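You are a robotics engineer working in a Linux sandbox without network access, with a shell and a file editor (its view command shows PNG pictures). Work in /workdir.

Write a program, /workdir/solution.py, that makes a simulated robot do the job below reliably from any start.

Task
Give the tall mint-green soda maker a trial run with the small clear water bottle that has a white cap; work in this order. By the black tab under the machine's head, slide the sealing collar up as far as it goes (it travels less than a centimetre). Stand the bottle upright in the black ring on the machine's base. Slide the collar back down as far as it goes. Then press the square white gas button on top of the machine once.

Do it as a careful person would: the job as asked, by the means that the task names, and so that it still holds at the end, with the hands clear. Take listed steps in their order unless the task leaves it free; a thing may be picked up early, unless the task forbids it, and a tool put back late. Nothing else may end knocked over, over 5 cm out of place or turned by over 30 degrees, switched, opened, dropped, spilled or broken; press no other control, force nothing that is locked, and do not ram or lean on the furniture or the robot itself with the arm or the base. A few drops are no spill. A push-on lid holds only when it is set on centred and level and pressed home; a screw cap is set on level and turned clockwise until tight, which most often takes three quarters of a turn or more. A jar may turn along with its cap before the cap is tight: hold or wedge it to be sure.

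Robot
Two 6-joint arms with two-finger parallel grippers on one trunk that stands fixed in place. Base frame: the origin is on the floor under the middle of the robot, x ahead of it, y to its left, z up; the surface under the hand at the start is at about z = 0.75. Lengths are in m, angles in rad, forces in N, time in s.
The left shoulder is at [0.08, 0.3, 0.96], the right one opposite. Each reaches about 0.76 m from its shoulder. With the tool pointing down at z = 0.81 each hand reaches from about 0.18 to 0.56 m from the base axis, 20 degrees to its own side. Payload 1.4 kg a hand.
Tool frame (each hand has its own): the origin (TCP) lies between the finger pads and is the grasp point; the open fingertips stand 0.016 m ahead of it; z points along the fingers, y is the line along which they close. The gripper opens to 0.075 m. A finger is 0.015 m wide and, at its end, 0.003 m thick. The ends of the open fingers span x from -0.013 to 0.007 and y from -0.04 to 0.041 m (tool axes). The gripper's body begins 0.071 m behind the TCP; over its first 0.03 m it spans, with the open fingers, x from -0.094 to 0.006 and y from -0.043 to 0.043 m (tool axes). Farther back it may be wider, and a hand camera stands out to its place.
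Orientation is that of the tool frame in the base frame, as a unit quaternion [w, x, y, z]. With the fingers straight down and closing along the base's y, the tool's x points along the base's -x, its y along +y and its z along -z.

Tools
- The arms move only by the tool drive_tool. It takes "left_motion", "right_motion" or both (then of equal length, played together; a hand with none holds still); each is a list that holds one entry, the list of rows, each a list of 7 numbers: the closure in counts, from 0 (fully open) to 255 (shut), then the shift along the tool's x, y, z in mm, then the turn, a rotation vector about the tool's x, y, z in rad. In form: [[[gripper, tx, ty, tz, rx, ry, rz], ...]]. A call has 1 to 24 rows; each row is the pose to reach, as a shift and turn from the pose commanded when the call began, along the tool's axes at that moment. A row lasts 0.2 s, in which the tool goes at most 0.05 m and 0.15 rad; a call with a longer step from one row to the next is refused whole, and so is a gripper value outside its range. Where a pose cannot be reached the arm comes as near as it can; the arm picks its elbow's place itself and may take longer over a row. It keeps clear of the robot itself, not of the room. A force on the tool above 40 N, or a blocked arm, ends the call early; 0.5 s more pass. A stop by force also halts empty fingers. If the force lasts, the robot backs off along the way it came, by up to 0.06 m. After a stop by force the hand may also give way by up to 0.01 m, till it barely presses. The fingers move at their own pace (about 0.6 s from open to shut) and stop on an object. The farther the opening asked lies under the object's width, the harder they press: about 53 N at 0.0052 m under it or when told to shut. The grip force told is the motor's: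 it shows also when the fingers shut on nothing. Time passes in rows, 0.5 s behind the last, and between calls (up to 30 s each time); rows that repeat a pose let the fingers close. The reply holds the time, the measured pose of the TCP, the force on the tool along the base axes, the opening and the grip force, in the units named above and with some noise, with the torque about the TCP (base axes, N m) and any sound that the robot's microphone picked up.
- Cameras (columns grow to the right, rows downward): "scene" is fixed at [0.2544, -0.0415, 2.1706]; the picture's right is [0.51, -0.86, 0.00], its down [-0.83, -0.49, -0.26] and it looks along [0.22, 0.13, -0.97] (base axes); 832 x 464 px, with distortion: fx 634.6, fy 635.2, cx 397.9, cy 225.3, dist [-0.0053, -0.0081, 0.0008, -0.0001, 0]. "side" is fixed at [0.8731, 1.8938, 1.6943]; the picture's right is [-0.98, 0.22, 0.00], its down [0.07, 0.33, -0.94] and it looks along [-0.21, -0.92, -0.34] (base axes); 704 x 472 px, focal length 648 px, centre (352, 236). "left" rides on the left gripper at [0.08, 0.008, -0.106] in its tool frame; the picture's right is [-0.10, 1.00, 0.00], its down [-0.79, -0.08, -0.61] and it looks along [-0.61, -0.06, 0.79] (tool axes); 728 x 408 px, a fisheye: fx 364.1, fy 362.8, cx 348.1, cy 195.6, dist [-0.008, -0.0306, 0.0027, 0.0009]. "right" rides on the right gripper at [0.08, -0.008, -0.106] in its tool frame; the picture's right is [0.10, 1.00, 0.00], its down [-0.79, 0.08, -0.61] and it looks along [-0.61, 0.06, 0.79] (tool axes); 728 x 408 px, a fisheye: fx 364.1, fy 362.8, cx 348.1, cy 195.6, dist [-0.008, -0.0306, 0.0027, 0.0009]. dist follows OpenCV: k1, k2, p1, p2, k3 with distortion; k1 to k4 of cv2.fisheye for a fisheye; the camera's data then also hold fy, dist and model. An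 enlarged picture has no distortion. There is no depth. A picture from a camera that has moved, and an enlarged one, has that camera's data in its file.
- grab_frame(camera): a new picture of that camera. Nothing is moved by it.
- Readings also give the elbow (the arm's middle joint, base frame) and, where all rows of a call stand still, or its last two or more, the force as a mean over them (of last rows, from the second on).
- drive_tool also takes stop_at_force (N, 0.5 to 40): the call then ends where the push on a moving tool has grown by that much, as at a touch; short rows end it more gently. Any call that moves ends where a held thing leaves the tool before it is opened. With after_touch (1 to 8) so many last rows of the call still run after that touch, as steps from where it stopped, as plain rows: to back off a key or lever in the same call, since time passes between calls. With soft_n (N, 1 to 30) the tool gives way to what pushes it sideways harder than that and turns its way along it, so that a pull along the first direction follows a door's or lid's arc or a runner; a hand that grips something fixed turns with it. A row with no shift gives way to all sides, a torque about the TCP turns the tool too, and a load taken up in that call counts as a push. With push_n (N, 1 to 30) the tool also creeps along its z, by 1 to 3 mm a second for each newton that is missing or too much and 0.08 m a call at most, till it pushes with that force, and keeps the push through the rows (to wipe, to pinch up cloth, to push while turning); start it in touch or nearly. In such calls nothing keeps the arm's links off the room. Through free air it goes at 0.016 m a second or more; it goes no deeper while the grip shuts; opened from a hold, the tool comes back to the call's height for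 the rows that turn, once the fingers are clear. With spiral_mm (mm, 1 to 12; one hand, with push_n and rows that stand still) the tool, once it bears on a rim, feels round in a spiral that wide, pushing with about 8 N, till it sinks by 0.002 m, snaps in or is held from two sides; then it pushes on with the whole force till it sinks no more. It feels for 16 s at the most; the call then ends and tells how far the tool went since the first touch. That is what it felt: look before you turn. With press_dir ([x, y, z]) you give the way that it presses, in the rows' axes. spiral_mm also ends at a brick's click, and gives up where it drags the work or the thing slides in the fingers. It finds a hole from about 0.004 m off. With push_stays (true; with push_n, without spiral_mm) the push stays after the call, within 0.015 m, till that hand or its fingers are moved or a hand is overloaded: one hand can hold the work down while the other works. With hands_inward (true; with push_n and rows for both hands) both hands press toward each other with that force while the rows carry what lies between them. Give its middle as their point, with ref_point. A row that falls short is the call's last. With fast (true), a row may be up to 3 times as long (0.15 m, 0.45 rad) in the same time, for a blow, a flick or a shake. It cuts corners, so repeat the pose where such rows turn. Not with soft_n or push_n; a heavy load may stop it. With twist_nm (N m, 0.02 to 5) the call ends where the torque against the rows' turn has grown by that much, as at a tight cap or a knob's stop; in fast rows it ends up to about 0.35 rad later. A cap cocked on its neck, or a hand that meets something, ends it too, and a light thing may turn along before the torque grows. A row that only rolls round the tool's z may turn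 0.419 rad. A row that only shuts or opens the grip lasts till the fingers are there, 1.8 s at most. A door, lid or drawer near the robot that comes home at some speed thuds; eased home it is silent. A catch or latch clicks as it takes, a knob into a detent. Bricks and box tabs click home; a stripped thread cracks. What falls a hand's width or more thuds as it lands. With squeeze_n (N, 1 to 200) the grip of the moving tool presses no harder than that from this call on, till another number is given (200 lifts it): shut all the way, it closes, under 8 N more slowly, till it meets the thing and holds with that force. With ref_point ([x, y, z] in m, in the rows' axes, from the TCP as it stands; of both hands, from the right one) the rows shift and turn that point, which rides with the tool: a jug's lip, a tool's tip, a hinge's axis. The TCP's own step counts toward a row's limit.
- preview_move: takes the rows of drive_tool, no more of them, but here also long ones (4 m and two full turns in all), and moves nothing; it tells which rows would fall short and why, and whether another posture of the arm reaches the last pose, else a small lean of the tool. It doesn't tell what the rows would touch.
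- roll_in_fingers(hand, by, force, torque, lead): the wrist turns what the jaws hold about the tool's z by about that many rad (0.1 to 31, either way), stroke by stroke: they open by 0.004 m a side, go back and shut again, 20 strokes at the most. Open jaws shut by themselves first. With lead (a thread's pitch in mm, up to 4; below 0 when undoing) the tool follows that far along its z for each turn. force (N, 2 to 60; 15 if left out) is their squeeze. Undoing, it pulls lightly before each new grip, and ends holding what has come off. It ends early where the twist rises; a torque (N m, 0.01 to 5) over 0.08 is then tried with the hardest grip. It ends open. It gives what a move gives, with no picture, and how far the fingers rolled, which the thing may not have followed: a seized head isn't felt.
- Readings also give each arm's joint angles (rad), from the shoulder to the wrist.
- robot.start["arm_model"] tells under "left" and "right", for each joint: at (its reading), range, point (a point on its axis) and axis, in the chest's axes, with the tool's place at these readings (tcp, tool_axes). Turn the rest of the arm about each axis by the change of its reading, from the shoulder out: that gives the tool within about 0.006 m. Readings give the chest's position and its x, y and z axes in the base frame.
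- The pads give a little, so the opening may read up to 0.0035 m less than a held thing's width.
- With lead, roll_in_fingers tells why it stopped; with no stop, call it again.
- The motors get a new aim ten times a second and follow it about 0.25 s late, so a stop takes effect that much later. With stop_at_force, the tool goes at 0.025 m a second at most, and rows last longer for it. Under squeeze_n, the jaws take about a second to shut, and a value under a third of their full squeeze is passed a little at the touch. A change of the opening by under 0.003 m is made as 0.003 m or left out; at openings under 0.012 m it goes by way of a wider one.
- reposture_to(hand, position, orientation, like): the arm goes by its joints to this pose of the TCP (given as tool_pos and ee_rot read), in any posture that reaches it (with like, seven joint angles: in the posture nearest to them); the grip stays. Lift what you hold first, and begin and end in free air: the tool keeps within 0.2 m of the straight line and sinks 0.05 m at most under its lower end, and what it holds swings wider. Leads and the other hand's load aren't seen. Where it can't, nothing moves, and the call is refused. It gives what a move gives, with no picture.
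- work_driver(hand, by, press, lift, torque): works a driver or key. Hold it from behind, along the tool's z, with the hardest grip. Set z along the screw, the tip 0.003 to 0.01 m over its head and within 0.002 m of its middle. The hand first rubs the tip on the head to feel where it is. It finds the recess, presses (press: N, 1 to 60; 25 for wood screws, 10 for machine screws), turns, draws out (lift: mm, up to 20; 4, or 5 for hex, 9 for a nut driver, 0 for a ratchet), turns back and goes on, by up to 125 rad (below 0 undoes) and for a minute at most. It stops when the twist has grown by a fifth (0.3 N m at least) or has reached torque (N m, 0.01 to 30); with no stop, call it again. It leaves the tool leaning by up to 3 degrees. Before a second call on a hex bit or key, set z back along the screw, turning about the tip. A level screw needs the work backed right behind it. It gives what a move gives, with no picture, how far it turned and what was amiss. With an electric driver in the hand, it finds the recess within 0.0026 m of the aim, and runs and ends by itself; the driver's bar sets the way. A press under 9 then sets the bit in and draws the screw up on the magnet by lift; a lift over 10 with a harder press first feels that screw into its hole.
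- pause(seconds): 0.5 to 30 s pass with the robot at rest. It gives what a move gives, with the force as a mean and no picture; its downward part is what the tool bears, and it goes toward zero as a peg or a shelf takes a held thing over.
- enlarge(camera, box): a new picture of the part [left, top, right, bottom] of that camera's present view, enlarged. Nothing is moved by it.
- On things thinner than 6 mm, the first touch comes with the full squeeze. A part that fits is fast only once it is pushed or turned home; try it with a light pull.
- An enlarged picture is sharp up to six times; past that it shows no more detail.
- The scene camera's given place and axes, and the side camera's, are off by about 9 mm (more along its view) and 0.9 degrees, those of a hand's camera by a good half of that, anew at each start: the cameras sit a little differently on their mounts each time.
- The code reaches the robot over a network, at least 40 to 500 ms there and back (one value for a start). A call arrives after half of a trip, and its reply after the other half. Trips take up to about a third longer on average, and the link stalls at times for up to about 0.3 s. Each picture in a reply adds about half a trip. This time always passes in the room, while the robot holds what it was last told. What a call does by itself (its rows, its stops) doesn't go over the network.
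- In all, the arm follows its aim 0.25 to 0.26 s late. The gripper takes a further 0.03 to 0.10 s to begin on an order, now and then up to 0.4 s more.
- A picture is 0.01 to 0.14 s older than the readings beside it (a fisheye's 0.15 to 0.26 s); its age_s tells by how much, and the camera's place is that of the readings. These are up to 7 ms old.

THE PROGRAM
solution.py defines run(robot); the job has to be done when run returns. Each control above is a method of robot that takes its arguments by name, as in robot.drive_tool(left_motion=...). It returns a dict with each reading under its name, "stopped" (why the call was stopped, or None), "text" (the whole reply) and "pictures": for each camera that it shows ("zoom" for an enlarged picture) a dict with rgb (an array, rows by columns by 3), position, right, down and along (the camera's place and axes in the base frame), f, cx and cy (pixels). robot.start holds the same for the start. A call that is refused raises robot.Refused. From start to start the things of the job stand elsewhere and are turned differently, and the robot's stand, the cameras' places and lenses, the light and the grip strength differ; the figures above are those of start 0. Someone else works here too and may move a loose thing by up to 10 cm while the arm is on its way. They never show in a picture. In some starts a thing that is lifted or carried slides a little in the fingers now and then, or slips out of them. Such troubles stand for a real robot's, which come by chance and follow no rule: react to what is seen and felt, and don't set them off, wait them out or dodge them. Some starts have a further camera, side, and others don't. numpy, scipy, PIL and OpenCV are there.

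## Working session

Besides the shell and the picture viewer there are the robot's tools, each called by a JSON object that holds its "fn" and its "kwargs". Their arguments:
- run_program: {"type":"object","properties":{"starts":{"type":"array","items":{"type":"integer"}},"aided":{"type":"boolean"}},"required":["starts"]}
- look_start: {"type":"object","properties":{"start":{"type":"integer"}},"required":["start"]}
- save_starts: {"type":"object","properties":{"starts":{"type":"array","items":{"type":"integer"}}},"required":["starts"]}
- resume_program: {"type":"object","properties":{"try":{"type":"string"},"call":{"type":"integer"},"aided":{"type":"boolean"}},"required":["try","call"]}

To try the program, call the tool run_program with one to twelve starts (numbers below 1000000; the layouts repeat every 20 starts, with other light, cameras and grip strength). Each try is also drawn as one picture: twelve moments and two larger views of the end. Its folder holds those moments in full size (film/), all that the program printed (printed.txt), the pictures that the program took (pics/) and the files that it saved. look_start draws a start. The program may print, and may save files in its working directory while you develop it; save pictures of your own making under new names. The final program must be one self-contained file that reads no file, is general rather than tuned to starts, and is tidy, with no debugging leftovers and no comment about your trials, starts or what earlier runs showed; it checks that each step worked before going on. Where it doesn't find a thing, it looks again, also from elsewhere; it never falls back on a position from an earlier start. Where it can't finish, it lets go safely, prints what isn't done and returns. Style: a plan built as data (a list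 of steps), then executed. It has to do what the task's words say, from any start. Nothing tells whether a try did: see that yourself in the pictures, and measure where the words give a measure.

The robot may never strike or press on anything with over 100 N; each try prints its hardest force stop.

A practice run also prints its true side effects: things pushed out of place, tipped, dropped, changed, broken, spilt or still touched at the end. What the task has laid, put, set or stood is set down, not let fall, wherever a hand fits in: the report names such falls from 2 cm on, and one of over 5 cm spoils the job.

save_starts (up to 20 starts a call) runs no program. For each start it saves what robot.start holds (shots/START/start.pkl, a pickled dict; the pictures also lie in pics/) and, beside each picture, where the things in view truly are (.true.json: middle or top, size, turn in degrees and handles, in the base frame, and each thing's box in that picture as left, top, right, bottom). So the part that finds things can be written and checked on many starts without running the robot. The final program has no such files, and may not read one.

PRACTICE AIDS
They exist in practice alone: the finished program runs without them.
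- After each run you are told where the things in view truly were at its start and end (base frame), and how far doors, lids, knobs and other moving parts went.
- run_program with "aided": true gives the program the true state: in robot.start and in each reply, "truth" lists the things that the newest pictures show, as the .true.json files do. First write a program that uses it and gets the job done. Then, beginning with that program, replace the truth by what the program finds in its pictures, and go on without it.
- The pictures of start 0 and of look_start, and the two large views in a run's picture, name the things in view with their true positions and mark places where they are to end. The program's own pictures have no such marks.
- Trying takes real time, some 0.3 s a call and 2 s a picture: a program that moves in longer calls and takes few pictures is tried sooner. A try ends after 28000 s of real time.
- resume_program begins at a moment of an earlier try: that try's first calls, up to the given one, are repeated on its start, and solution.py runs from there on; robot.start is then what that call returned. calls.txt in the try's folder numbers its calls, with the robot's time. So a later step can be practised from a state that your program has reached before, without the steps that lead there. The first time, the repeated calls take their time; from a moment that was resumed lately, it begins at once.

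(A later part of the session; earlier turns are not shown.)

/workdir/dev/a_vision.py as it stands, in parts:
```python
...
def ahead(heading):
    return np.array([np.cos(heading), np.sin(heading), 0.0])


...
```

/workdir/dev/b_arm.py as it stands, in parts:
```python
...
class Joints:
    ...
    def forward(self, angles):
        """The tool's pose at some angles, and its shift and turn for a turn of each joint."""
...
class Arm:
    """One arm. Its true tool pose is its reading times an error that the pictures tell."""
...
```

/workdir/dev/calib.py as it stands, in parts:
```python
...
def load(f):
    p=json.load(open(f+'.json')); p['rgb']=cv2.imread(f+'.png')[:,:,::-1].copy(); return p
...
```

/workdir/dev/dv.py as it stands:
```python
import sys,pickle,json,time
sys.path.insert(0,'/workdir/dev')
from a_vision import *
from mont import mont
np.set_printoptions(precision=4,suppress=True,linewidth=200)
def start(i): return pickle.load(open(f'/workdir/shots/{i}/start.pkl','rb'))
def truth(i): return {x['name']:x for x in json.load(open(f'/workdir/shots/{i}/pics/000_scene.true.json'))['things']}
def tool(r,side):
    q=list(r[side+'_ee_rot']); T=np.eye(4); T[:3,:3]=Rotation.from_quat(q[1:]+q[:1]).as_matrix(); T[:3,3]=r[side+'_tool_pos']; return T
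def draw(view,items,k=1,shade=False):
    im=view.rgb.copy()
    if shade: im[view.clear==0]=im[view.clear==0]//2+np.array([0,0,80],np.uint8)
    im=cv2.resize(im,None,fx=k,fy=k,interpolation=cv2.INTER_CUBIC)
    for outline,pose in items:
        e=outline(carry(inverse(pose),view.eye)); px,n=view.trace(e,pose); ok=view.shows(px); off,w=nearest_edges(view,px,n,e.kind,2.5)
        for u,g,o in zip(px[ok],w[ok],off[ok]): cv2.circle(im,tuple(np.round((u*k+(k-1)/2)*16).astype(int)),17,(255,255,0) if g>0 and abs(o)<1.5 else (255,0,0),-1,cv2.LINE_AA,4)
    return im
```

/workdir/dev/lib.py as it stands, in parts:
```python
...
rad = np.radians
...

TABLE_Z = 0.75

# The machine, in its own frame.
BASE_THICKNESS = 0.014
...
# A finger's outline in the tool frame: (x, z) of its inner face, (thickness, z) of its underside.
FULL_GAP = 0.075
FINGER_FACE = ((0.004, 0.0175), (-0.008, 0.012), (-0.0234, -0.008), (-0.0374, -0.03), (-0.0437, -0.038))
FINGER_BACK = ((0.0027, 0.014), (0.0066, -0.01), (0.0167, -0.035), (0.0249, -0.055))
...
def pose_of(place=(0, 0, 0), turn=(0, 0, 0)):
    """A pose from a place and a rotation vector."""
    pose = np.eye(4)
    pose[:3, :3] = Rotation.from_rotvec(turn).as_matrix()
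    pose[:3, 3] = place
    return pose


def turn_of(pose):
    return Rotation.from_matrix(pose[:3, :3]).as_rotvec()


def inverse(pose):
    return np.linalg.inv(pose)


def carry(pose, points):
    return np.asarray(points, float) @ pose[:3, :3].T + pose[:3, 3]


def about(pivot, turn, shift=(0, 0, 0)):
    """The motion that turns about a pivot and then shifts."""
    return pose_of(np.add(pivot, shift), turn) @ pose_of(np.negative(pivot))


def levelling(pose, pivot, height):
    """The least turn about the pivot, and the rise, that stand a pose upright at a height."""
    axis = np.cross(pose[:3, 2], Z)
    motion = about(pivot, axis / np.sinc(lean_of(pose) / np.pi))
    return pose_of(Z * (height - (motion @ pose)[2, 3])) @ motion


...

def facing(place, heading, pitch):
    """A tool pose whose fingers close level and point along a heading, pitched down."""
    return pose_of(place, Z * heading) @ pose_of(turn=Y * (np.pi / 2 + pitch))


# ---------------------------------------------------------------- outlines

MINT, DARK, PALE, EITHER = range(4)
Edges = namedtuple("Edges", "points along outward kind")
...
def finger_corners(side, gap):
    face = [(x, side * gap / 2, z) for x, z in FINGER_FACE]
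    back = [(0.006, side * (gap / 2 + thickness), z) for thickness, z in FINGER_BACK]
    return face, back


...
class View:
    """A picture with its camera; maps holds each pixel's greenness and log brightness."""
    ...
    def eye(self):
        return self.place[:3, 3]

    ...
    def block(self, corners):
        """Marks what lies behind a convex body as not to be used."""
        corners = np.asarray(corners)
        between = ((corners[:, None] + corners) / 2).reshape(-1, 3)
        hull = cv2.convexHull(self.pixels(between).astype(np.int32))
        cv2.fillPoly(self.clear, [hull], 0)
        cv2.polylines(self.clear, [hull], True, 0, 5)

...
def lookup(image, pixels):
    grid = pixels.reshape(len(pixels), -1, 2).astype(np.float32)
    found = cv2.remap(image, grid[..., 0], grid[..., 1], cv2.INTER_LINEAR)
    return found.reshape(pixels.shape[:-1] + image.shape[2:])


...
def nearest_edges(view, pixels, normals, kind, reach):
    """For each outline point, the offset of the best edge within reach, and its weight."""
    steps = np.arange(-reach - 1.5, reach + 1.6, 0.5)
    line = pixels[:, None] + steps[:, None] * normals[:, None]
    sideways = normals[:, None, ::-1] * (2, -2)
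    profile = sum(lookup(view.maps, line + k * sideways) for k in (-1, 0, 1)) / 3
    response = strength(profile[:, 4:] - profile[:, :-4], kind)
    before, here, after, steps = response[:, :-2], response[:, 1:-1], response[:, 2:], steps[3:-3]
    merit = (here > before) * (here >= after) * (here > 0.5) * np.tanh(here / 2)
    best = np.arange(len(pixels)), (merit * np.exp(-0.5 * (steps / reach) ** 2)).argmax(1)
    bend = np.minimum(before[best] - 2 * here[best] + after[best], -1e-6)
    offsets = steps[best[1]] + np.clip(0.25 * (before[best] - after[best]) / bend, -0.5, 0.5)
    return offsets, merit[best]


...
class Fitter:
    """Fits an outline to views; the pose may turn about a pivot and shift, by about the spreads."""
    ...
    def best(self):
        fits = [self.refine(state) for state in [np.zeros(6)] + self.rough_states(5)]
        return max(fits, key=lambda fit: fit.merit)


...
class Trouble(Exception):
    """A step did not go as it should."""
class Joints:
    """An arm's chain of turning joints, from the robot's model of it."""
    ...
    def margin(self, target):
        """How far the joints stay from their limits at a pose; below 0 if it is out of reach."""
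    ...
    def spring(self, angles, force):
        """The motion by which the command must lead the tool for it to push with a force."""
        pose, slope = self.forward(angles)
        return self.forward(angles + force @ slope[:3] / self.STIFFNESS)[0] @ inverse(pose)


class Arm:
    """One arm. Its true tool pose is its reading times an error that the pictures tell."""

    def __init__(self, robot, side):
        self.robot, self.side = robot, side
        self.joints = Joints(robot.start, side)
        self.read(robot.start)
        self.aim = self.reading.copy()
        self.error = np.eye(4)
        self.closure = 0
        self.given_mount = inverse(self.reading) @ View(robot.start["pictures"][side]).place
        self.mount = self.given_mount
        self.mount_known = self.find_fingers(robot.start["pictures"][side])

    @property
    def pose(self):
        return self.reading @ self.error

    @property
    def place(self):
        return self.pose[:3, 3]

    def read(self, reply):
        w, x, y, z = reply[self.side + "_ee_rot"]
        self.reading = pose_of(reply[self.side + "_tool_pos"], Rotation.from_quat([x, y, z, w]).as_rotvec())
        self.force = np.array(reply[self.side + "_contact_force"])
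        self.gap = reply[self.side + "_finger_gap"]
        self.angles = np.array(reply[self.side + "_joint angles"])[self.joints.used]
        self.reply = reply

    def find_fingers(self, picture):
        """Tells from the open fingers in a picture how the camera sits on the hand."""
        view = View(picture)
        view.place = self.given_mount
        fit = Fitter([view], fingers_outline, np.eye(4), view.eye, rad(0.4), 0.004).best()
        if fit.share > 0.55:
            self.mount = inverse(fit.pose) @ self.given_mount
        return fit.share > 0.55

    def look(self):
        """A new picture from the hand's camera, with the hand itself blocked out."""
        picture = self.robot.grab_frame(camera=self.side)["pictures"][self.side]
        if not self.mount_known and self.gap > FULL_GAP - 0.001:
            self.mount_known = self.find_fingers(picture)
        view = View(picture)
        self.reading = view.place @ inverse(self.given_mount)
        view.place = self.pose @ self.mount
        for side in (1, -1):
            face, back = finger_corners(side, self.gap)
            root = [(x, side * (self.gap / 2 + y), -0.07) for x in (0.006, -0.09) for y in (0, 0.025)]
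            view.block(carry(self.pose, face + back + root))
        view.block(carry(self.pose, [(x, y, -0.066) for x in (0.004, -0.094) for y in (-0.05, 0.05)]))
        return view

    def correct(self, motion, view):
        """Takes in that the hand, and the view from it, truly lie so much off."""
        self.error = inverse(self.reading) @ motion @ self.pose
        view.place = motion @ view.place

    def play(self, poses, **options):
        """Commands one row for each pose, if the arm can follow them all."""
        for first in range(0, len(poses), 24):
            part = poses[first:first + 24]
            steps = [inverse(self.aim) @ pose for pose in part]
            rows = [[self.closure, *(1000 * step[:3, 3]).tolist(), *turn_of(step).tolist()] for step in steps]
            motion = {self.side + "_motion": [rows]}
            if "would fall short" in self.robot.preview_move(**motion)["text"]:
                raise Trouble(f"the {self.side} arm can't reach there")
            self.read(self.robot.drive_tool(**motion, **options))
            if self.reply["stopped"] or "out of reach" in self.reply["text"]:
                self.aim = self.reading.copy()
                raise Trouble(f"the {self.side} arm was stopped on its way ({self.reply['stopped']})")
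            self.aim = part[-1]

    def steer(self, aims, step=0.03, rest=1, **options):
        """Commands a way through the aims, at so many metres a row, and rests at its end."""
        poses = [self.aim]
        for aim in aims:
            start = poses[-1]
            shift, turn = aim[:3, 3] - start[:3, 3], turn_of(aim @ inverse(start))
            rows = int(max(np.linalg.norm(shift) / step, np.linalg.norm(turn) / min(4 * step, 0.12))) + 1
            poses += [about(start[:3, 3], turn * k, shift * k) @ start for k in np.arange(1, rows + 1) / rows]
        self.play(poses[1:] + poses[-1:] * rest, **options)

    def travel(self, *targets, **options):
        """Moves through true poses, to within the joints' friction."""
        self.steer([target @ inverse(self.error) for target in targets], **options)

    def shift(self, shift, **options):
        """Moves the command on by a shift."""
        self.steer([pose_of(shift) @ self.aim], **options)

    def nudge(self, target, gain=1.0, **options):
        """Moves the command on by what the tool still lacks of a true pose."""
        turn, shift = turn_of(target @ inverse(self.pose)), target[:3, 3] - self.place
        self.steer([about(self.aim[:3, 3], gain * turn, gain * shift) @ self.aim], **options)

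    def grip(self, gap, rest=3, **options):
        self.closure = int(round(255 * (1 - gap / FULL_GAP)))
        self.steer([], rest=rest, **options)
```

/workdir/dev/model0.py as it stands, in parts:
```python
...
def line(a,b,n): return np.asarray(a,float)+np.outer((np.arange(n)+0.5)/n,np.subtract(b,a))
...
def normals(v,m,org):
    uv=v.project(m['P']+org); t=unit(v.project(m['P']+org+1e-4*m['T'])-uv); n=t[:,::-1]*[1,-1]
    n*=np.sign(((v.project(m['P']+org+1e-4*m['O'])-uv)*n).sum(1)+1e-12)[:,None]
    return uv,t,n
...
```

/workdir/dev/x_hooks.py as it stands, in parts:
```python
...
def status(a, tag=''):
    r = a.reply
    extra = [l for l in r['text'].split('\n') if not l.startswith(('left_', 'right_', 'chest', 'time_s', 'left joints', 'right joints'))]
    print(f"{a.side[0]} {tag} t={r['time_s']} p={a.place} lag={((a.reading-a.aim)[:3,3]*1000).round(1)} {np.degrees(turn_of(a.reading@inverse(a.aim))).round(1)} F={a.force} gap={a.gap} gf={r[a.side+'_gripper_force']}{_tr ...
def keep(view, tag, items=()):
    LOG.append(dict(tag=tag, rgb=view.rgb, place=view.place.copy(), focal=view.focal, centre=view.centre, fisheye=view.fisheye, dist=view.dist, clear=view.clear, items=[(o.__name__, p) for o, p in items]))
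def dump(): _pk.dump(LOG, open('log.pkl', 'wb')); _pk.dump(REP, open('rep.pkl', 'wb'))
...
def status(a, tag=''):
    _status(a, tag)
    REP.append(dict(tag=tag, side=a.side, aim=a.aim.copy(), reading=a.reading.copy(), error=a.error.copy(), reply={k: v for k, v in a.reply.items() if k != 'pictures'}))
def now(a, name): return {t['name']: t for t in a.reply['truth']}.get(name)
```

```bash
cd /workdir/dev; python - <<'E'
s=open('b_arm.py').read()
a=s.index('class Arm:')
s=s[:a]+'''class Arm:
    """One arm. Its true tool pose is its reading, turned and shifted by what the pictures tell."""

    def __init__(self, robot, side):
        self.robot, self.side = robot, side
        self.joints = Joints(robot.start, side)
        self.read(robot.start)
        self.aim = self.reading.copy()
        self.off_turn, self.off_shift = np.zeros(3), np.zeros(3)
        self.closure = 0
        self.load = 0.0
        self.brace()
        self.given_mount = inverse(self.reading) @ View(robot.start["pictures"][side]).place
        self.mount = self.given_mount
        self.mount_known = self.find_fingers(robot.start["pictures"][side])

    @property
    def pose(self):
        return moved(self.reading, self.off_turn, self.off_shift)

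    @property
    def place(self):
        return self.pose[:3, 3]

    def read(self, reply):
        w, x, y, z = reply[self.side + "_ee_rot"]
        self.reading = pose_of(reply[self.side + "_tool_pos"], Rotation.from_quat([x, y, z, w]).as_rotvec())
        self.gap = reply[self.side + "_finger_gap"]
        self.angles = np.array(reply[self.side + "_joint angles"])[self.joints.used]
        self.reply = reply

    def heard(self, sound):
        return any(line.startswith("heard") and sound in line for line in self.reply["text"].splitlines())

    def find_fingers(self, picture):
        """Tells from the open fingers in a picture how the camera sits on the hand."""
        view = View(picture)
        view.place = self.given_mount
        fit = Fitter([view], fingers_outline, np.eye(4), view.eye, rad(0.4), 0.004).best()
        if fit.share > 0.55:
            self.mount = inverse(fit.pose) @ self.given_mount
        return fit.share > 0.55

    def look(self):
        """A new picture from the hand's camera, with the hand itself blocked out."""
        picture = self.robot.grab_frame(camera=self.side)["pictures"][self.side]
        if not self.mount_known and self.gap > FULL_GAP - 0.001:
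            self.mount_known = self.find_fingers(picture)
        view = View(picture)
        self.reading = view.place @ inverse(self.given_mount)
        view.place = self.pose @ self.mount
        for side in (1, -1):
            face, back = finger_corners(side, self.gap)
            root = [(x, side * (self.gap / 2 + y), -0.07) for x in (0.006, -0.09) for y in (0, 0.025)]
            view.block(carry(self.pose, face + back + root))
        view.block(carry(self.pose, [(x, y, -0.066) for x in (0.004, -0.094) for y in (-0.05, 0.05)]))
        return view

    def correct(self, motion, view):
        """Takes in that the hand, and the view from it, truly lie so much off."""
        self.off_turn, self.off_shift = way(self.reading, motion @ self.pose)
        view.place = motion @ view.place

    def command_for(self, target):
        return moved(target, -self.off_turn, -self.off_shift)

    def play(self, poses, **options):
        """Commands one row for each pose, if the arm can follow them all."""
        for first in range(0, len(poses), 24):
            part = poses[first:first + 24]
            steps = [inverse(self.aim) @ pose for pose in part]
            rows = [[self.closure, *(1000 * step[:3, 3]).tolist(), *turn_of(step).tolist()] for step in steps]
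            motion = {self.side + "_motion": [rows]}
            if "would fall short" in self.robot.preview_move(**motion)["text"]:
                raise Trouble(f"the {self.side} arm can't reach there")
            self.read(self.robot.drive_tool(**motion, **options))
            if self.reply["stopped"] or "out of reach" in self.reply["text"]:
                self.aim, self.load = self.reading.copy(), 0.0
                raise Trouble(f"the {self.side} arm was stopped on its way ({self.reply['stopped']})")
            self.aim = part[-1]

    def steer(self, aims, step=0.03, rest=1, **options):
        """Commands a way through the aims, at so many metres a row, and rests at its end."""
        poses = [self.aim]
        for aim in aims:
            start = poses[-1]
            turn, shift = way(start, aim)
            rows = int(max(np.linalg.norm(shift) / step, np.linalg.norm(turn) / min(4 * step, 0.12))) + 1
            poses += [moved(start, turn * k, shift * k) for k in np.arange(1, rows + 1) / rows]
        self.play(poses[1:] + poses[-1:] * rest, **options)

    def travel(self, *targets, **options):
        """Moves through true poses, to within the joints' friction."""
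        self.steer([self.command_for(target) for target in targets], **options)

    def shift(self, shift, **options):
        """Moves the command on by a shift."""
        self.steer([pose_of(shift) @ self.aim], **options)

    def nudge(self, target, **options):
        """Moves the command on by what the tool still lacks of a true pose."""
        self.steer([moved(self.aim, *way(self.pose, target))], **options)

    def grip(self, gap, rest=3, **options):
        self.closure = int(round(255 * (1 - gap / FULL_GAP)))
        self.steer([], rest=rest, **options)

    def brace(self):
        """Takes the present pose as the one from which the tool pushes."""
        self.braced = self.reading.copy(), self.angles.copy()

    def push(self, load):
        """Leads the soft joints so that the braced tool pushes up (or down) with so many newtons."""
        pose, angles = self.braced
        loads = np.linspace(self.load, load, int(abs(load - self.load) / 1.6) + 2)[1:]
        self.steer([self.joints.spring(angles, Z * each) @ pose for each in loads], rest=2)
        self.load = load

    @property
    def rise(self):
        """How far the tool has gone up since it was braced, less what the load has bent the arm."""
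        return self.reading[2, 3] - self.braced[0][2, 3] - self.load * ARM_FLEX
'''
open('b_arm.py','w').write(s)
s=open('a_vision.py').read()
s=s.replace('''def levelling(''','''def moved(pose, turn, shift):
    """A pose turned about its own place and shifted, along the base axes."""
    return about(pose[:3, 3], turn, shift) @ pose


def way(start, end):
    """The turn and the shift that move one pose to another."""
    return turn_of(end @ inverse(start)), end[:3, 3] - start[:3, 3]


def levelling(''')
s=s.replace('''def facing(place, heading, pitch):
    """A tool pose whose fingers close level and point along a heading, pitched down."""
    return pose_of(place, Z * heading) @ pose_of(turn=Y * (np.pi / 2 + pitch))''','''def facing(place, heading, pitch):
    """A tool pose whose fingers close level and point along a heading, pitched down."""
    return pose_of(place, Z * heading) @ pose_of(turn=Y * (np.pi / 2 + pitch))


def sideways(place, heading, pitch):
    """The same with the hand rolled: one finger over the other, the camera on the right."""
    return facing(place, heading, pitch) @ pose_of(turn=-Z * np.pi / 2)''')
s=s.replace("    sideways = normals[:, None, ::-1] * (2, -2)\n    profile = sum(lookup(view.maps, line + k * sideways)","    aside = normals[:, None, ::-1] * (2, -2)\n    profile = sum(lookup(view.maps, line + k * aside)")
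s=s.replace("FULL_GAP = 0.075\n","FULL_GAP = 0.075\n").replace("TABLE_Z = 0.75\n","TABLE_Z = 0.75\nARM_FLEX = 0.0003\n")
open('a_vision.py','w').write(s)
E
cat a_vision.py b_arm.py > lib.py; cat sc.py; python - <<'E'
import sys; sys.path.insert(0,'/workdir/dev')
from lib import *
import pickle
s=pickle.load(open('/workdir/shots/0/start.pkl','rb')); JJ={k:Joints(s,k) for k in ('left','right')}
Ms=[pose_of((*m,.764)) for m in ((.53,.01),(.55,.03),(.55,.13),(.6,.08),(.65,.03),(.65,.08),(.65,.13),(.67,.15))]
def row(tag,side,f): print(tag,[round(float(JJ[side].margin(M@f)),2) for M in Ms])
for h in (-8,-4,0,5,10):
    row(f'tab {h}','right',sideways((-.06,0,.238),rad(h),0))
    row(f'  pre {h}','right',sideways((-.115,0,.24),rad(h),0))
    row(f'  stand {h}','right',sideways((-.16,-.04,.26),rad(h),0))
    row(f'  stand p12 {h}','right',sideways((-.16,-.04,.26),rad(h),rad(12)))
row('hold far','left',sideways((-.11,.135,.13),rad(-55),rad(33)))
row('hold','left',sideways((-.012,.02,.01),rad(-55),rad(33)))
for h,p in ((-52,15),(-52,12),(-48,15),(-56,12)):
    row(f'btn {h} {p}','left',sideways((0,.012,.335),rad(h),rad(p))); row('  btn hover','left',sideways((0,.012,.36),rad(h),rad(p))); row('  btn far','left',sideways((-.07,.1,.37),rad(h),rad(p)))
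print(JJ['right'].margin(facing((.36,-.27,1.04),rad(10),rad(50))))
E
```

```text
from dv import *
cam=sys.argv[1]
for i in range(int(sys.argv[2]),int(sys.argv[3])):
    s=start(i); T=truth(i); v=View(s['pictures'][cam]); t0=time.time()
    c=np.array(T['soda maker stand']['top']); b=np.array(T['spring water bottle']['centre'])-[0,0,0.1]
    fits=[Fitter([v],machine_outline,g,carry(g,Z*0.15),(rad(1),rad(1),rad(5)),0.01).best() for g in likely_machines(v)]
    fits.sort(key=lambda f:-f.merit); f=fits[0]; Dm=levelling(f.pose,v.eye,0.764); M=Dm@f.pose; v.place=Dm@v.place; t1=time.time()
    G=likely_bottles(v,6)
    bf=[Fitter([v],bottle_outline,g,g[:3,3],rad(0.3),(0.006,0.006,0.001)).refine(np.zeros(6),(4,3,2.5)) for g in G]
    e=[np.linalg.norm(x.pose[:3,3]-M[:3,3]+c-b) for x in bf]; k=np.argmax([x.share for x in bf])
    print(i,'M',((M[:3,3]-c)*1000).round(0)[:2],'yaw %.1f'%np.degrees(turn_of(M)[2]),[round(float(x.share),2) for x in fits],'| B',((bf[k].pose[:3,3]-M[:3,3]+c-b)*1000).round(0)[:2],'rank',np.argmin(e),k,[round(float(x.share),2) for x in bf],'%.1f %.1f'%(t1-t0,time.time()-t1))
tab -8 [0.41, 0.43, 0.33, 0.45, 0.49, 0.49, -0.02, -0.04]
  pre -8 [0.31, 0.33, 0.24, 0.36, 0.49, 0.44, 0.39, -0.01]
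  stand -8 [0.25, 0.27, 0.18, 0.32, 0.48, 0.41, 0.36, 0.37]
  stand p12 -8 [0.32, 0.34, 0.27, 0.38, 0.52, 0.46, 0.42, 0.43]
tab -4 [0.49, 0.49, 0.4, 0.49, 0.49, 0.49, -0.0, -0.03]
  pre -4 [0.38, 0.4, 0.31, 0.44, 0.49, 0.49, 0.47, 0.43]
  stand -4 [0.32, 0.35, 0.25, 0.4, 0.49, 0.49, 0.44, 0.45]
  stand p12 -4 [0.38, 0.41, 0.33, 0.45, 0.59, 0.53, 0.48, 0.49]
tab 0 [0.49, 0.49, 0.47, 0.49, 0.49, 0.49, 0.49, -0.02]
  pre 0 [0.46, 0.47, 0.38, 0.49, 0.49, 0.49, 0.49, 0.49]
  stand 0 [0.39, 0.42, 0.33, 0.47, 0.49, 0.49, 0.49, 0.49]
  stand p12 0 [0.45, 0.47, 0.39, 0.52, 0.67, 0.6, 0.55, 0.56]
tab 5 [0.49, 0.49, 0.49, 0.49, 0.49, 0.49, 0.49, -0.0]
  pre 5 [0.45, 0.49, 0.47, 0.49, 0.49, 0.49, 0.49, 0.49]
  stand 5 [0.44, 0.48, 0.42, 0.49, 0.49, 0.49, 0.49, 0.49]
  stand p12 5 [0.54, 0.56, 0.47, 0.61, 0.7, 0.7, 0.64, 0.65]
tab 10 [0.48, 0.49, 0.49, 0.49, 0.49, 0.49, 0.49, 0.49]
  pre 10 [0.42, 0.48, 0.49, 0.49, 0.49, 0.49, 0.49, 0.49]
  stand 10 [0.42, 0.46, 0.49, 0.49, 0.49, 0.49, 0.49, 0.49]
  stand p12 10 [0.63, 0.66, 0.55, 0.7, 0.66, 0.68, 0.71, 0.7]
hold far [0.72, 0.77, 0.61, 0.69, 0.77, 0.7, 0.64, 0.63]
hold [0.88, 0.93, 0.79, 0.86, 0.8, 0.83, 0.79, 0.74]
btn -52 15 [0.67, 0.69, 0.68, 0.75, 0.71, 0.75, 0.68, 0.61]
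  btn hover [0.67, 0.69, 0.68, 0.75, 0.66, 0.74, 0.68, -0.0]
  btn far [0.75, 0.71, 0.47, 0.6, 0.7, 0.6, 0.51, 0.48]
btn -52 12 [0.63, 0.65, 0.66, 0.7, 0.67, 0.7, 0.66, 0.63]
  btn hover [0.63, 0.65, 0.66, 0.7, 0.67, 0.7, 0.66, 0.58]
  btn far [0.7, 0.69, 0.44, 0.57, 0.69, 0.58, 0.48, 0.45]
btn -48 15 [0.64, 0.66, 0.76, 0.71, 0.67, 0.71, 0.75, 0.72]
  btn hover [0.64, 0.66, 0.76, 0.71, 0.67, 0.71, 0.75, 0.63]
  btn far [0.71, 0.74, 0.53, 0.67, 0.74, 0.68, 0.58, 0.54]
btn -56 12 [0.66, 0.68, 0.59, 0.68, 0.7, 0.68, 0.59, -0.58]
  btn hover [0.66, 0.68, 0.59, 0.68, 0.64, 0.68, 0.59, -0.0]
  btn far [0.67, 0.62, 0.37, 0.5, 0.61, 0.51, 0.42, 0.39]
0.7284794379254134
```

```bash
cd /workdir/dev; python - <<'E'
s=open('x_hooks.py').read()
s=s.replace("F={a.force}","F={np.array(r[a.side+'_contact_force'])}").replace("error=a.error.copy()","pose=a.pose")
open('x_hooks.py','w').write(s)
E
cat > e7.py <<'E'
def run(robot):
    try: run2(robot)
    except Trouble as e: print('TROUBLE', e)
    finally: dump(); print(*SUM, sep='\n')
SUM = []
def run2(robot):
    T = {t['name']: t for t in robot.start['truth']}
    M = pose_of(T['soda maker stand']['top'])
    L, R = Arm(robot, 'left'), Arm(robot, 'right')
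    def locate(a, tag, turn=rad(4), shift=0.016):
        v = a.look(); f = Fitter([v], machine_outline, M, a.place, turn, shift).best()
        a.correct(M @ inverse(f.pose), v); keep(v, a.side[0] + ' ' + tag, [(machine_outline, M), (collar_outline, M)])
        print('  ', tag, 'share %.2f hits %.0f' % (f.share, f.hits), 'err', a.off_shift * 1000, np.degrees(a.off_turn).round(2), 'rel', carry(inverse(M), a.place))
    R.travel(facing((.36, -.27, 1.04), rad(10), rad(50)), M @ sideways((-.16, -.04, .27), rad(2), rad(12))); status(R); locate(R, 'stand')
    h = next(rad(h) for h in range(-6, 30, 2) if R.joints.margin(R.command_for(M @ sideways((-.045, .015, .25), rad(h), 0))) > 0.3)
    def tab(back, z=0.239): return M @ sideways(np.array((-0.06, 0, z)) - back * ahead(h), h, 0)
    R.travel(tab(0.055)); status(R); locate(R, 'near', rad(1.5), 0.005)
    hl = rad(-55)
    def hold(back, z): return M @ sideways(np.array((-0.012, 0.02, z)) - back * ahead(hl), hl, rad(33))
    L.travel(hold(0.15, 0.13)); status(L); locate(L, 'far')
    L.travel(hold(0.07, 0.045)); L.grip(0.0, squeeze_n=30); status(L); locate(L, 'low', rad(1.5), 0.005)
    L.nudge(hold(0.0, 0.026), step=0.015); status(L); locate(L, 'over', rad(1), 0.003)
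    L.nudge(hold(0.0, 0.007), step=0.008); status(L, 'touch')
    L.brace(); L.push(-5); status(L, 'hold 5')
    R.grip(0.034)
    for k in range(2): R.nudge(tab(0), step=0.015); status(R, 'nudge')
    R.grip(0.0, rest=6, squeeze_n=50); status(R, 'grip')
    def ramp(A, sign, name, done):
        A.brace(); seen = clicked = None; f = 0
        try:
            for f in np.arange(3, 37, 2):
                if sign > 0 and f > 7: L.push(-min(f - 2, 26)); status(L, 'hold %.1f' % (f - 2))
                A.push(sign * f); status(A, 'push %.1f rise %.1f' % (sign * f, A.rise * 1000))
                c = now(A, name)
                if seen is None and c and done(c['now']): seen = f
                if A.heard('click') and clicked is None: clicked = f
            A.push(0); end = 'no block'
        except Trouble as e:
            end = str(e)[:75]; status(A, 'push trouble')
            if A.load: A.push(0)
        pose, slope = A.joints.forward(A.braced[1]); dq = f * slope[2] / A.joints.STIFFNESS
        lead = way(pose, A.joints.forward(A.braced[1] + sign * dq)[0])
        SUM.append(f'{name[11:]} {sign} h={np.degrees(h):.0f} done at {seen} click {clicked}; end {f} dq {np.abs(dq).max():.2f} lead {np.linalg.norm(lead[1]):.3f} {np.linalg.norm(lead[0]):.2f} {end}')
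    ramp(R, 1, 'soda maker sealing collar', lambda n: n < 0.0005)
    L.push(0); status(L, 'relax')
    R.grip(0.02); status(R, 'open'); R.travel(tab(0.055, 0.246)); R.grip(0.075); status(R); locate(R, 'up', rad(1.5), 0.005)
    L.travel(hold(0, 0.026), hold(0.08, 0.04), hold(0.15, 0.13), step=0.02); L.grip(0.075); status(L)
    R.grip(0.026)
    for k in range(2): R.nudge(tab(0, 0.246), step=0.015); status(R, 'nudge')
    R.grip(0.0, rest=6, squeeze_n=50); status(R, 'grip')
    ramp(R, -1, 'soda maker sealing collar', lambda n: n > 0.0073)
    R.grip(0.03); status(R, 'open')
    R.travel(tab(0.055)); R.grip(0.075); status(R); locate(R, 'down', rad(1.5), 0.005)
    R.travel(M @ sideways((-.16, -.04, .27), rad(2), rad(12)), facing((.36, -.2, 1.04), rad(10), rad(50)))
    hb = rad(-52)
    def btn(back, z): return M @ sideways(np.array((0.01, 0, z)) - (back + 0.016) * ahead(hb), hb, rad(14))
    L.travel(btn(0.15, 0.28), btn(0.10, 0.375)); status(L); locate(L, 'btn')
    L.grip(0.0, squeeze_n=30); L.nudge(btn(0.02, 0.362)); status(L); locate(L, 'btn', rad(1.5), 0.005)
    L.nudge(btn(0, 0.35), step=0.01); status(L); L.nudge(btn(0, 0.338), step=0.006); status(L); locate(L, 'btn', rad(1), 0.003)
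    ramp(L, -1, 'soda maker gas button', lambda n: n > 0.0035)
    L.shift(Z * 0.04); status(L); L.travel(btn(0.1, 0.375)); locate(L, 'after', rad(1.5), 0.005)
E
cat a_vision.py b_arm.py x_hooks.py e7.py > ../solution.py
```

```text
(no output)
```

{"fn": "run_program", "kwargs": {"starts": [0,3,13], "aided": true}}

```text
start 0: the program ran to its end; ended at 19 s after 15 calls; force stops 0; side effects: none; picture: runs/011_start0/film.png
truly, at the start (base frame, m): soda maker sealing collar middle [0.586, 0.13, 1.002], slid to 0.0075 (shut 0.0, open 0.008); spring water bottle middle [0.606, -0.01, 0.85], turned -125.0 degrees; soda maker stand top [0.6, 0.13, 0.764], turned -90.0 degrees; soda maker gas button middle [0.61, 0.13, 1.088], slid to -0.0 (shut 0.0, open 0.004); red napkin middle [0.45, -0.35, 0.752], its own corners [[0.526, -0.427, 0.751], [0.527, -0.42, 0.752], [0.521, -0.422, 0.753], [0.52, -0.423, 0.754]], 26% lying open; red napkin middle [0.449, 0.551, 0.75], its own corners [[0.605, 0.393, 0.751], [0.607, 0.694, 0.755], [0.303, 0.703, 0.751], [0.301, 0.401, 0.751]], 100% lying open; soda maker middle [0.65, 0.13, 0.922], turned -90.0 degrees; chewable vitamin tablet middle [0.72, 0.372, 0.757], turned 90.0 degrees; chewable vitamin tablet middle [0.72, 0.4, 0.757], turned 90.0 degrees; little tablet dish middle [0.72, 0.4, 0.756], turned 90.0 degrees; chewable vitamin tablet middle [0.72, 0.428, 0.757], turned 90.0 degrees; sunday pill box lid middle [0.713, 0.536, 0.778], turned to -0.0 degrees (shut 0.0, open 110.0); saturday pill box lid middle [0.713, 0.574, 0.778], turned to -0.0 degrees (shut 0.0, open 110.0)
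truly, at the end (base frame, m): soda maker sealing collar middle [0.586, 0.13, 1.002], slid to 0.0075 (shut 0.0, open 0.008); spring water bottle middle [0.606, -0.01, 0.85], turned -125.0 degrees; soda maker stand top [0.6, 0.13, 0.764], turned -90.0 degrees; soda maker gas button middle [0.61, 0.13, 1.088], slid to -0.0 (shut 0.0, open 0.004); soda maker middle [0.65, 0.13, 0.922], turned -90.0 degrees; chewable vitamin tablet middle [0.72, 0.372, 0.757], turned 90.0 degrees; chewable vitamin tablet middle [0.72, 0.4, 0.757], turned 90.0 degrees; little tablet dish middle [0.72, 0.4, 0.756], turned 90.0 degrees; chewable vitamin tablet middle [0.72, 0.428, 0.757], turned 90.0 degrees; red napkin middle [0.449, 0.551, 0.75], its own corners [[0.605, 0.393, 0.751], [0.607, 0.694, 0.755], [0.303, 0.703, 0.751], [0.301, 0.401, 0.751]], 100% lying open; sunday pill box lid middle [0.713, 0.536, 0.778], turned to -0.0 degrees (shut 0.0, open 110.0); radio volume knob middle [0.881, 0.048, 0.806], turned to 0.0 degrees (shut 0.0, open 270.0); radio tuning knob middle [0.881, 0.001, 0.806], turned to 0.0 degrees (shut 0.0, open 270.0); radio middle [0.932, 0.1, 0.846], turned -90.0 degrees; saturday pill box lid middle [0.713, 0.574, 0.778], turned to -0.0 degrees (shut 0.0, open 110.0); friday pill box lid middle [0.713, 0.612, 0.778], turned to -0.0 degrees (shut 0.0, open 110.0)
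truly, parts that move: soda maker sealing collar slides from 0 (shut) to 8 (open) mm: 7.5 at the start, 7.5 to 7.5 on the way, 7.5 at the end; soda maker gas button slides from 0 (shut) to 4 (open) mm: -0 at the start, -0 to -0 on the way, -0 at the end; sunday pill box lid turns from 0 (shut) to 110 (open) degrees: -0 at the start, -0 to -0 on the way, -0 at the end; saturday pill box lid turns from 0 (shut) to 110 (open) degrees: -0 at the start, -0 to -0 on the way, -0 at the end; friday pill box lid turns from 0 (shut) to 110 (open) degrees: -0 at the start, -0 to -0 on the way, -0 at the end; thursday pill box lid turns from 0 (shut) to 110 (open) degrees: -0 at the start, -0 to -0 on the way, -0 at the end; radio volume knob turns from 0 (shut) to 270 (open) degrees: 0 at the start, 0 to 0 on the way, 0 at the end; radio tuning knob turns from 0 (shut) to 270 (open) degrees: 0 at the start, 0 to 0 on the way, 0 at the end
r  t=5.4 p=[0.4402 0.0882 1.0362] lag=[ 0.2 -1.8  2.2] [0.6 0.  0.1] F=[-0.6 -1.7  1.5] gap=0.0751 gf=0.1 collar=7.5 btn=-0.0 M=[0.65, 0.13, 0.922]/-90.0/0  
   stand share 0.79 hits 236 err [-12.3102  -1.1818   5.4734] [ 6.91 -1.01 -0.84] rel [-0.1724 -0.0426  0.2778]
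r  t=7.9 p=[0.4831 0.1338 1.0055] lag=[-2.  -0.   2.5] [0.2 0.3 0.6] F=[-2.9 -5.8  1.4] gap=0.0751 gf=0.0 collar=7.5 btn=-0.0 M=[0.65, 0.13, 0.922]/-90.0/0  
   near share 0.78 hits 227 err [-15.2795  -5.0034   5.1266] [ 6.83 -1.71  0.23] rel [-0.1202  0.0003  0.241 ]
l  t=11.2 p=[0.5036 0.2723 0.898 ] lag=[ 1.6 -0.6  4. ] [ 0.8 -0.6 -0.2] F=[0.9 0.1 1.1] gap=0.0751 gf=0.1 collar=7.5 btn=-0.0 M=[0.65, 0.13, 0.922]/-90.0/0  
   far share 0.75 hits 194 err [-3.8833  2.2108  5.2007] [-0.63 -1.44 -0.38] rel [-0.1005  0.1445  0.1392]
l  t=18.9 p=[0.5495 0.2079 0.8119] lag=[1.7 0.6 2.9] [-0.1 -0.5  0.2] F=[0.  0.1 1.5] gap=0.0 gf=29.6 collar=7.5 btn=-0.0 M=[0.65, 0.13, 0.922]/-90.0/0  
   low share 0.69 hits 137 err [-2.7622  3.3935  3.3335] [-0.63 -1.34 -0.13] rel [-0.0495  0.0788  0.0459]
TROUBLE the left arm can't reach there

start 3: the program ran to its end; ended at 147 s after 140 calls; force stops 1, the hardest at 40 N; side effects: none; picture: runs/011_start3/film.png
truly, at the start (base frame, m): soda maker sealing collar middle [0.636, 0.13, 1.002], slid to 0.0075 (shut 0.0, open 0.008); spring water bottle middle [0.773, -0.056, 0.85], turned -130.0 degrees; soda maker stand top [0.65, 0.13, 0.764], turned -90.0 degrees; soda maker gas button middle [0.66, 0.13, 1.088], slid to -0.0 (shut 0.0, open 0.004); red napkin middle [0.5, -0.35, 0.752], its own corners [[0.576, -0.427, 0.751], [0.577, -0.42, 0.752], [0.571, -0.422, 0.753], [0.57, -0.423, 0.754]], 26% lying open; red napkin middle [0.499, 0.551, 0.75], its own corners [[0.655, 0.393, 0.751], [0.657, 0.694, 0.755], [0.353, 0.703, 0.751], [0.351, 0.401, 0.751]], 100% lying open; soda maker middle [0.7, 0.13, 0.922], turned -90.0 degrees; chewable vitamin tablet middle [0.77, 0.372, 0.757], turned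 90.0 degrees; chewable vitamin tablet middle [0.77, 0.4, 0.757], turned 90.0 degrees; little tablet dish middle [0.77, 0.4, 0.756], turned 90.0 degrees; chewable vitamin tablet middle [0.77, 0.428, 0.757], turned 90.0 degrees
truly, at the end (base frame, m): soda maker sealing collar middle [0.655, 0.145, 1.002], slid to 0.0075 (shut 0.0, open 0.008); spring water bottle middle [0.773, -0.056, 0.85], turned -130.0 degrees; soda maker stand top [0.668, 0.144, 0.764], turned -94.0 degrees; soda maker gas button middle [0.678, 0.143, 1.089], slid to -0.0 (shut 0.0, open 0.004); soda maker middle [0.718, 0.14, 0.922], turned -94.0 degrees; chewable vitamin tablet middle [0.77, 0.372, 0.757], turned 90.0 degrees; chewable vitamin tablet middle [0.77, 0.4, 0.757], turned 90.0 degrees; little tablet dish middle [0.77, 0.4, 0.756], turned 90.0 degrees; red napkin middle [0.499, 0.551, 0.75], its own corners [[0.655, 0.393, 0.751], [0.657, 0.694, 0.755], [0.353, 0.703, 0.751], [0.351, 0.401, 0.751]], 100% lying open; chewable vitamin tablet middle [0.77, 0.428, 0.757], turned 90.0 degrees; sunday pill box lid middle [0.763, 0.536, 0.778], turned to -0.0 degrees (shut 0.0, open 110.0); red napkin middle [0.5, -0.35, 0.752], its own corners [[0.576, -0.427, 0.751], [0.577, -0.42, 0.752], [0.571, -0.422, 0.753], [0.57, -0.423, 0.754]], 26% lying open; saturday pill box lid middle [0.763, 0.574, 0.778], turned to -0.0 degrees (shut 0.0, open 110.0); friday pill box lid middle [0.763, 0.612, 0.778], turned to -0.0 degrees (shut 0.0, open 110.0); thursday pill box lid middle [0.763, 0.65, 0.778], turned to -0.0 degrees (shut 0.0, open 110.0)
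truly, parts that move: soda maker sealing collar slides from 0 (shut) to 8 (open) mm: 7.5 at the start, -0 to 7.5 on the way, 7.5 at the end; soda maker gas button slides from 0 (shut) to 4 (open) mm: -0 at the start, -0 to -0 on the way, -0 at the end; sunday pill box lid turns from 0 (shut) to 110 (open) degrees: -0 at the start, -0 to -0 on the way, -0 at the end; saturday pill box lid turns from 0 (shut) to 110 (open) degrees: -0 at the start, -0 to -0 on the way, -0 at the end; friday pill box lid turns from 0 (shut) to 110 (open) degrees: -0 at the start, -0 to -0 on the way, -0 at the end; radio volume knob turns from 0 (shut) to 270 (open) degrees: 0 at the start, 0 to 0 on the way, 0 at the end; radio tuning knob turns from 0 (shut) to 270 (open) degrees: 0 at the start, 0 to 0 on the way, 0 at the end; thursday pill box lid turns from 0 (shut) to 110 (open) degrees: -0 at the start, -0 to -0 on the way, -0 at the end
s so far: 1, the hardest at 40 N']
r push -21.0 rise -13.2 t=125.9 p=[0.6125 0.1149 1.0002] lag=[ 24.7  29.5 179.9] [ 21.7 -21.6  -0.3] F=[ 1.1  2.1 17.3] gap=0.0 gf=43.1 collar=7.5 btn=-0.0 M=[0.718, 0.14, 0.922]/-94.0/0  ['stops so far: 1, the hardest at 40 N']
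r push -23.0 rise -13.8 t=127.8 p=[0.6126 0.1154 0.999 ] lag=[ 29.5  35.9 196.1] [ 23.7 -23.1  -0.3] F=[ 0.2  1.5 20.7] gap=0.0 gf=43.1 collar=7.5 btn=-0.0 M=[0.718, 0.14, 0.922]/-94.0/0  ['stops so far: 1, the hardest at 40 N']
r push -25.0 rise -14.5 t=129.7 p=[0.6125 0.1159 0.9977] lag=[ 34.6  42.8 211.8] [ 25.9 -25.1  -0. ] F=[-4.5 -1.1 20.8] gap=0.0 gf=43.7 collar=7.5 btn=-0.0 M=[0.718, 0.14, 0.922]/-94.0/0  ['stops so far: 1, the hardest at 40 N']
r push -27.0 rise -16.5 t=131.5 p=[0.6122 0.1162 0.9951] lag=[ 39.9  50.  225.7] [ 28.4 -27.3   0.4] F=[-4.6 -1.4 22.5] gap=0.0 gf=43.2 collar=7.5 btn=-0.0 M=[0.718, 0.14, 0.922]/-94.0/0  ['stops so far: 1, the hardest at 40 N']
r push -29.0 rise -21.7 t=133.4 p=[0.6124 0.117  0.9893] lag=[ 46.   58.2 235.9] [ 30.2 -28.9   0.8] F=[-2.4  0.4 23.3] gap=0.0 gf=43.5 collar=7.5 btn=-0.0 M=[0.718, 0.14, 0.922]/-94.0/0  ['stops so far: 1, the hardest at 40 N']
r push trouble t=135.7 p=[0.6106 0.1137 1.0101] lag=[0. 0. 0.] [-0. -0.  0.] F=[ -9.7 -12.4   2.9] gap=0.0 gf=44.0 collar=7.5 btn=-0.0 M=[0.718, 0.14, 0.922]/-94.0/0 stopped in row 4 (right hand): the arm was blocked (hand on something outside); the commanded pose is now the measured one ['stops so far: 2, the hardest at 40 N', 'stopped in row 4 (right hand): the arm was blocked (hand on something outside); the commanded pose is now the measured one']
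r open t=137.6 p=[0.611  0.1141 1.0272] lag=[ 0.4  0.4 17.1] [ 1.  -1.  -0.7] F=[-3.8 -3.9  4.1] gap=0.0296 gf=0.1 collar=7.5 btn=-0.0 M=[0.718, 0.14, 0.922]/-94.0/0  ['stops so far: 2, the hardest at 40 N']
r  t=141.4 p=[0.5374 0.1324 0.9755] lag=[  2.1   8.1 -27.5] [-4.2  4.2  0.4] F=[ 2.3  5.3 -1.6] gap=0.0747 gf=0.1 collar=7.5 btn=-0.0 M=[0.718, 0.14, 0.922]/-94.0/0  ['stops so far: 2, the hardest at 40 N']
   down share 0.57 hits 146 err [ -5.2485 -20.8629  -7.3903] [-2.91  1.15  3.94] rel [-0.1333 -0.013   0.2131]
TROUBLE the left arm can't reach there
sealing collar 1 h=6 done at 17 click 17; end 29 dq 0.45 lead 0.279 0.74 the right arm was stopped on its way (stopped in row 2 (right hand): the fo
sealing collar -1 h=6 done at 15 click 15; end 31 dq 0.49 lead 0.293 0.80 the right arm was stopped on its way (stopped in row 4 (right hand): the ar

start 13: the program ran to its end; ended at 188 s after 205 calls; force stops 0; side effects: none; picture: runs/011_start13/film.png
truly, at the start (base frame, m): soda maker sealing collar middle [0.536, 0.03, 1.002], slid to 0.0075 (shut 0.0, open 0.008); spring water bottle middle [0.529, -0.179, 0.85], turned -10.0 degrees; soda maker stand top [0.55, 0.03, 0.764], turned -90.0 degrees; soda maker gas button middle [0.56, 0.03, 1.088], slid to -0.0 (shut 0.0, open 0.004); red napkin middle [0.4, -0.45, 0.752], its own corners [[0.476, -0.527, 0.751], [0.477, -0.52, 0.752], [0.471, -0.522, 0.753], [0.47, -0.523, 0.754]], 26% lying open; red napkin middle [0.399, 0.451, 0.75], its own corners [[0.555, 0.293, 0.751], [0.557, 0.594, 0.755], [0.253, 0.603, 0.751], [0.251, 0.301, 0.751]], 100% lying open; chewable vitamin tablet middle [0.67, 0.3, 0.757], turned 90.0 degrees; chewable vitamin tablet middle [0.67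, 0.272, 0.757], turned 90.0 degrees; chewable vitamin tablet middle [0.67, 0.328, 0.757], turned 90.0 degrees; little tablet dish middle [0.67, 0.3, 0.756], turned 90.0 degrees; sunday pill box lid middle [0.663, 0.436, 0.778], turned to -0.0 degrees (shut 0.0, open 110.0); saturday pill box lid middle [0.663, 0.474, 0.778], turned to -0.0 degrees (shut 0.0, open 110.0); soda maker middle [0.6, 0.03, 0.922], turned -90.0 degrees; friday pill box lid middle [0.663, 0.512, 0.778], turned to -0.0 degrees (shut 0.0, open 110.0); thursday pill box lid middle [0.663, 0.55, 0.778], turned to -0.0 degrees (shut 0.0, open 110.0); weekly pill box middle [0.67, 0.55, 0.763], turned -90.0 degrees
truly, at the end (base frame, m): soda maker sealing collar middle [0.536, 0.03, 1.002], slid to 0.0075 (shut 0.0, open 0.008); spring water bottle middle [0.529, -0.179, 0.85], turned -10.0 degrees; soda maker stand top [0.55, 0.03, 0.764], turned -90.0 degrees; soda maker gas button middle [0.56, 0.03, 1.089], slid to -0.0 (shut 0.0, open 0.004); soda maker middle [0.6, 0.03, 0.922], turned -90.0 degrees; red napkin middle [0.4, -0.45, 0.752], its own corners [[0.476, -0.527, 0.751], [0.477, -0.52, 0.752], [0.471, -0.522, 0.753], [0.47, -0.523, 0.754]], 26% lying open; chewable vitamin tablet middle [0.67, 0.272, 0.757], turned 90.0 degrees; chewable vitamin tablet middle [0.67, 0.3, 0.757], turned 90.0 degrees; little tablet dish middle [0.67, 0.3, 0.756], turned 90.0 degrees
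truly, parts that move: soda maker sealing collar slides from 0 (shut) to 8 (open) mm: 7.5 at the start, -0 to 7.5 on the way, 7.5 at the end; soda maker gas button slides from 0 (shut) to 4 (open) mm: -0 at the start, -0 to 4 on the way, -0 at the end; sunday pill box lid turns from 0 (shut) to 110 (open) degrees: -0 at the start, -0 to -0 on the way, -0 at the end; saturday pill box lid turns from 0 (shut) to 110 (open) degrees: -0 at the start, -0 to -0 on the way, -0 at the end; friday pill box lid turns from 0 (shut) to 110 (open) degrees: -0 at the start, -0 to -0 on the way, -0 at the end; thursday pill box lid turns from 0 (shut) to 110 (open) degrees: -0 at the start, -0 to -0 on the way, -0 at the end; wednesday pill box lid turns from 0 (shut) to 110 (open) degrees: -0 at the start, -0 to -0 on the way, -0 at the end; radio volume knob turns from 0 (shut) to 270 (open) degrees: 0 at the start, 0 to 0 on the way, 0 at the end
rise -16.5 t=171.1 p=[0.5501 0.0421 1.091 ] lag=[17.6 -7.9 90. ] [ -6.8 -14.8  -0.9] F=[ 0.9 -1.8 10.3] gap=0.0 gf=39.3 collar=7.5 btn=4.0 M=[0.6, 0.03, 0.922]/-90.0/0  
l push -15.0 rise -17.3 t=172.7 p=[0.5496 0.0412 1.0896] lag=[ 22.3 -11.2 104.5] [ -7.9 -17.3  -1.2] F=[ 0.3  0.  11.7] gap=0.0 gf=39.0 collar=7.5 btn=4.0 M=[0.6, 0.03, 0.922]/-90.0/0  
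l push -17.0 rise -17.5 t=174.3 p=[0.5497 0.0413 1.0888] lag=[ 28.3 -13.7 119.3] [ -9.3 -20.1  -1.2] F=[-2.6  0.2 12.9] gap=0.0 gf=39.6 collar=7.5 btn=4.0 M=[0.6, 0.03, 0.922]/-90.0/0  
l push -19.0 rise -17.9 t=175.9 p=[0.5498 0.0416 1.0878] lag=[ 34.9 -16.1 133.4] [-10.7 -22.9  -1.3] F=[ 1.7 -0.1 16. ] gap=0.0 gf=39.8 collar=7.5 btn=4.0 M=[0.6, 0.03, 0.922]/-90.0/0  
l push -21.0 rise -19.6 t=177.5 p=[0.5488 0.0413 1.0855] lag=[ 41.1 -19.3 145.8] [-11.8 -25.2  -1.2] F=[ 0.1 -0.9 16.1] gap=0.0 gf=39.5 collar=7.5 btn=4.0 M=[0.6, 0.03, 0.922]/-90.0/0  
l push -23.0 rise -20.2 t=179.1 p=[0.5486 0.0417 1.0843] lag=[ 48.7 -22.  158.8] [-13.2 -27.8  -1.3] F=[ 0.  -0.4 18.9] gap=0.0 gf=38.8 collar=7.5 btn=4.0 M=[0.6, 0.03, 0.922]/-90.0/0  
l push -25.0 rise -25.0 t=180.6 p=[0.5502 0.0418 1.0789] lag=[ 58.7 -25.1 167. ] [-14.3 -29.8  -1.2] F=[-0.9 -0.4 17.9] gap=0.0 gf=38.7 collar=7.5 btn=4.0 M=[0.6, 0.03, 0.922]/-90.0/0  
l push -27.0 rise -25.0 t=182.2 p=[0.5501 0.0413 1.0783] lag=[ 67.5 -29.  179.5] [-15.7 -32.5  -1. ] F=[ 0.3  0.  21.6] gap=0.0 gf=38.7 collar=7.5 btn=4.0 M=[0.6, 0.03, 0.922]/-90.0/0  
l push trouble t=184.3 p=[0.552  0.0391 1.1035] lag=[0. 0. 0.] [ 0.  0. -0.] F=[-7.7  2.2  0.1] gap=0.0 gf=39.2 collar=7.5 btn=-0.0 M=[0.6, 0.03, 0.922]/-90.0/0 stopped in row 4 (left hand): the arm was blocked (hand on something outside); the commanded pose is now the measured one ['stops so far: 1', 'stopped in row 4 (left hand): the arm was blocked (hand on something outside); the commanded pose is now the measured one']
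l  t=185.7 p=[0.5514 0.0411 1.1173] lag=[ -0.6   2.  -26.2] [2.2 5.5 0.2] F=[-4.7  0.9 -2.6] gap=0.0 gf=39.4 collar=7.5 btn=-0.0 M=[0.6, 0.03, 0.922]/-90.0/0  ['stops so far: 1']
   after share 0.79 hits 201 err [-4.6892 -3.1001  5.5555] [ 0.29 -1.63  0.84] rel [-0.0516  0.0901  0.357 ]
sealing collar 1 h=-6 done at 13 click 13; end 35 dq 0.39 lead 0.196 0.61 no block
sealing collar -1 h=-6 done at 11 click 11; end 35 dq 0.39 lead 0.193 0.61 no block
gas button -1 h=-6 done at 5 click 5; end 29 dq 0.48 lead 0.240 0.77 the left arm was stopped on its way (stopped in row 4 (left hand): the arm
```

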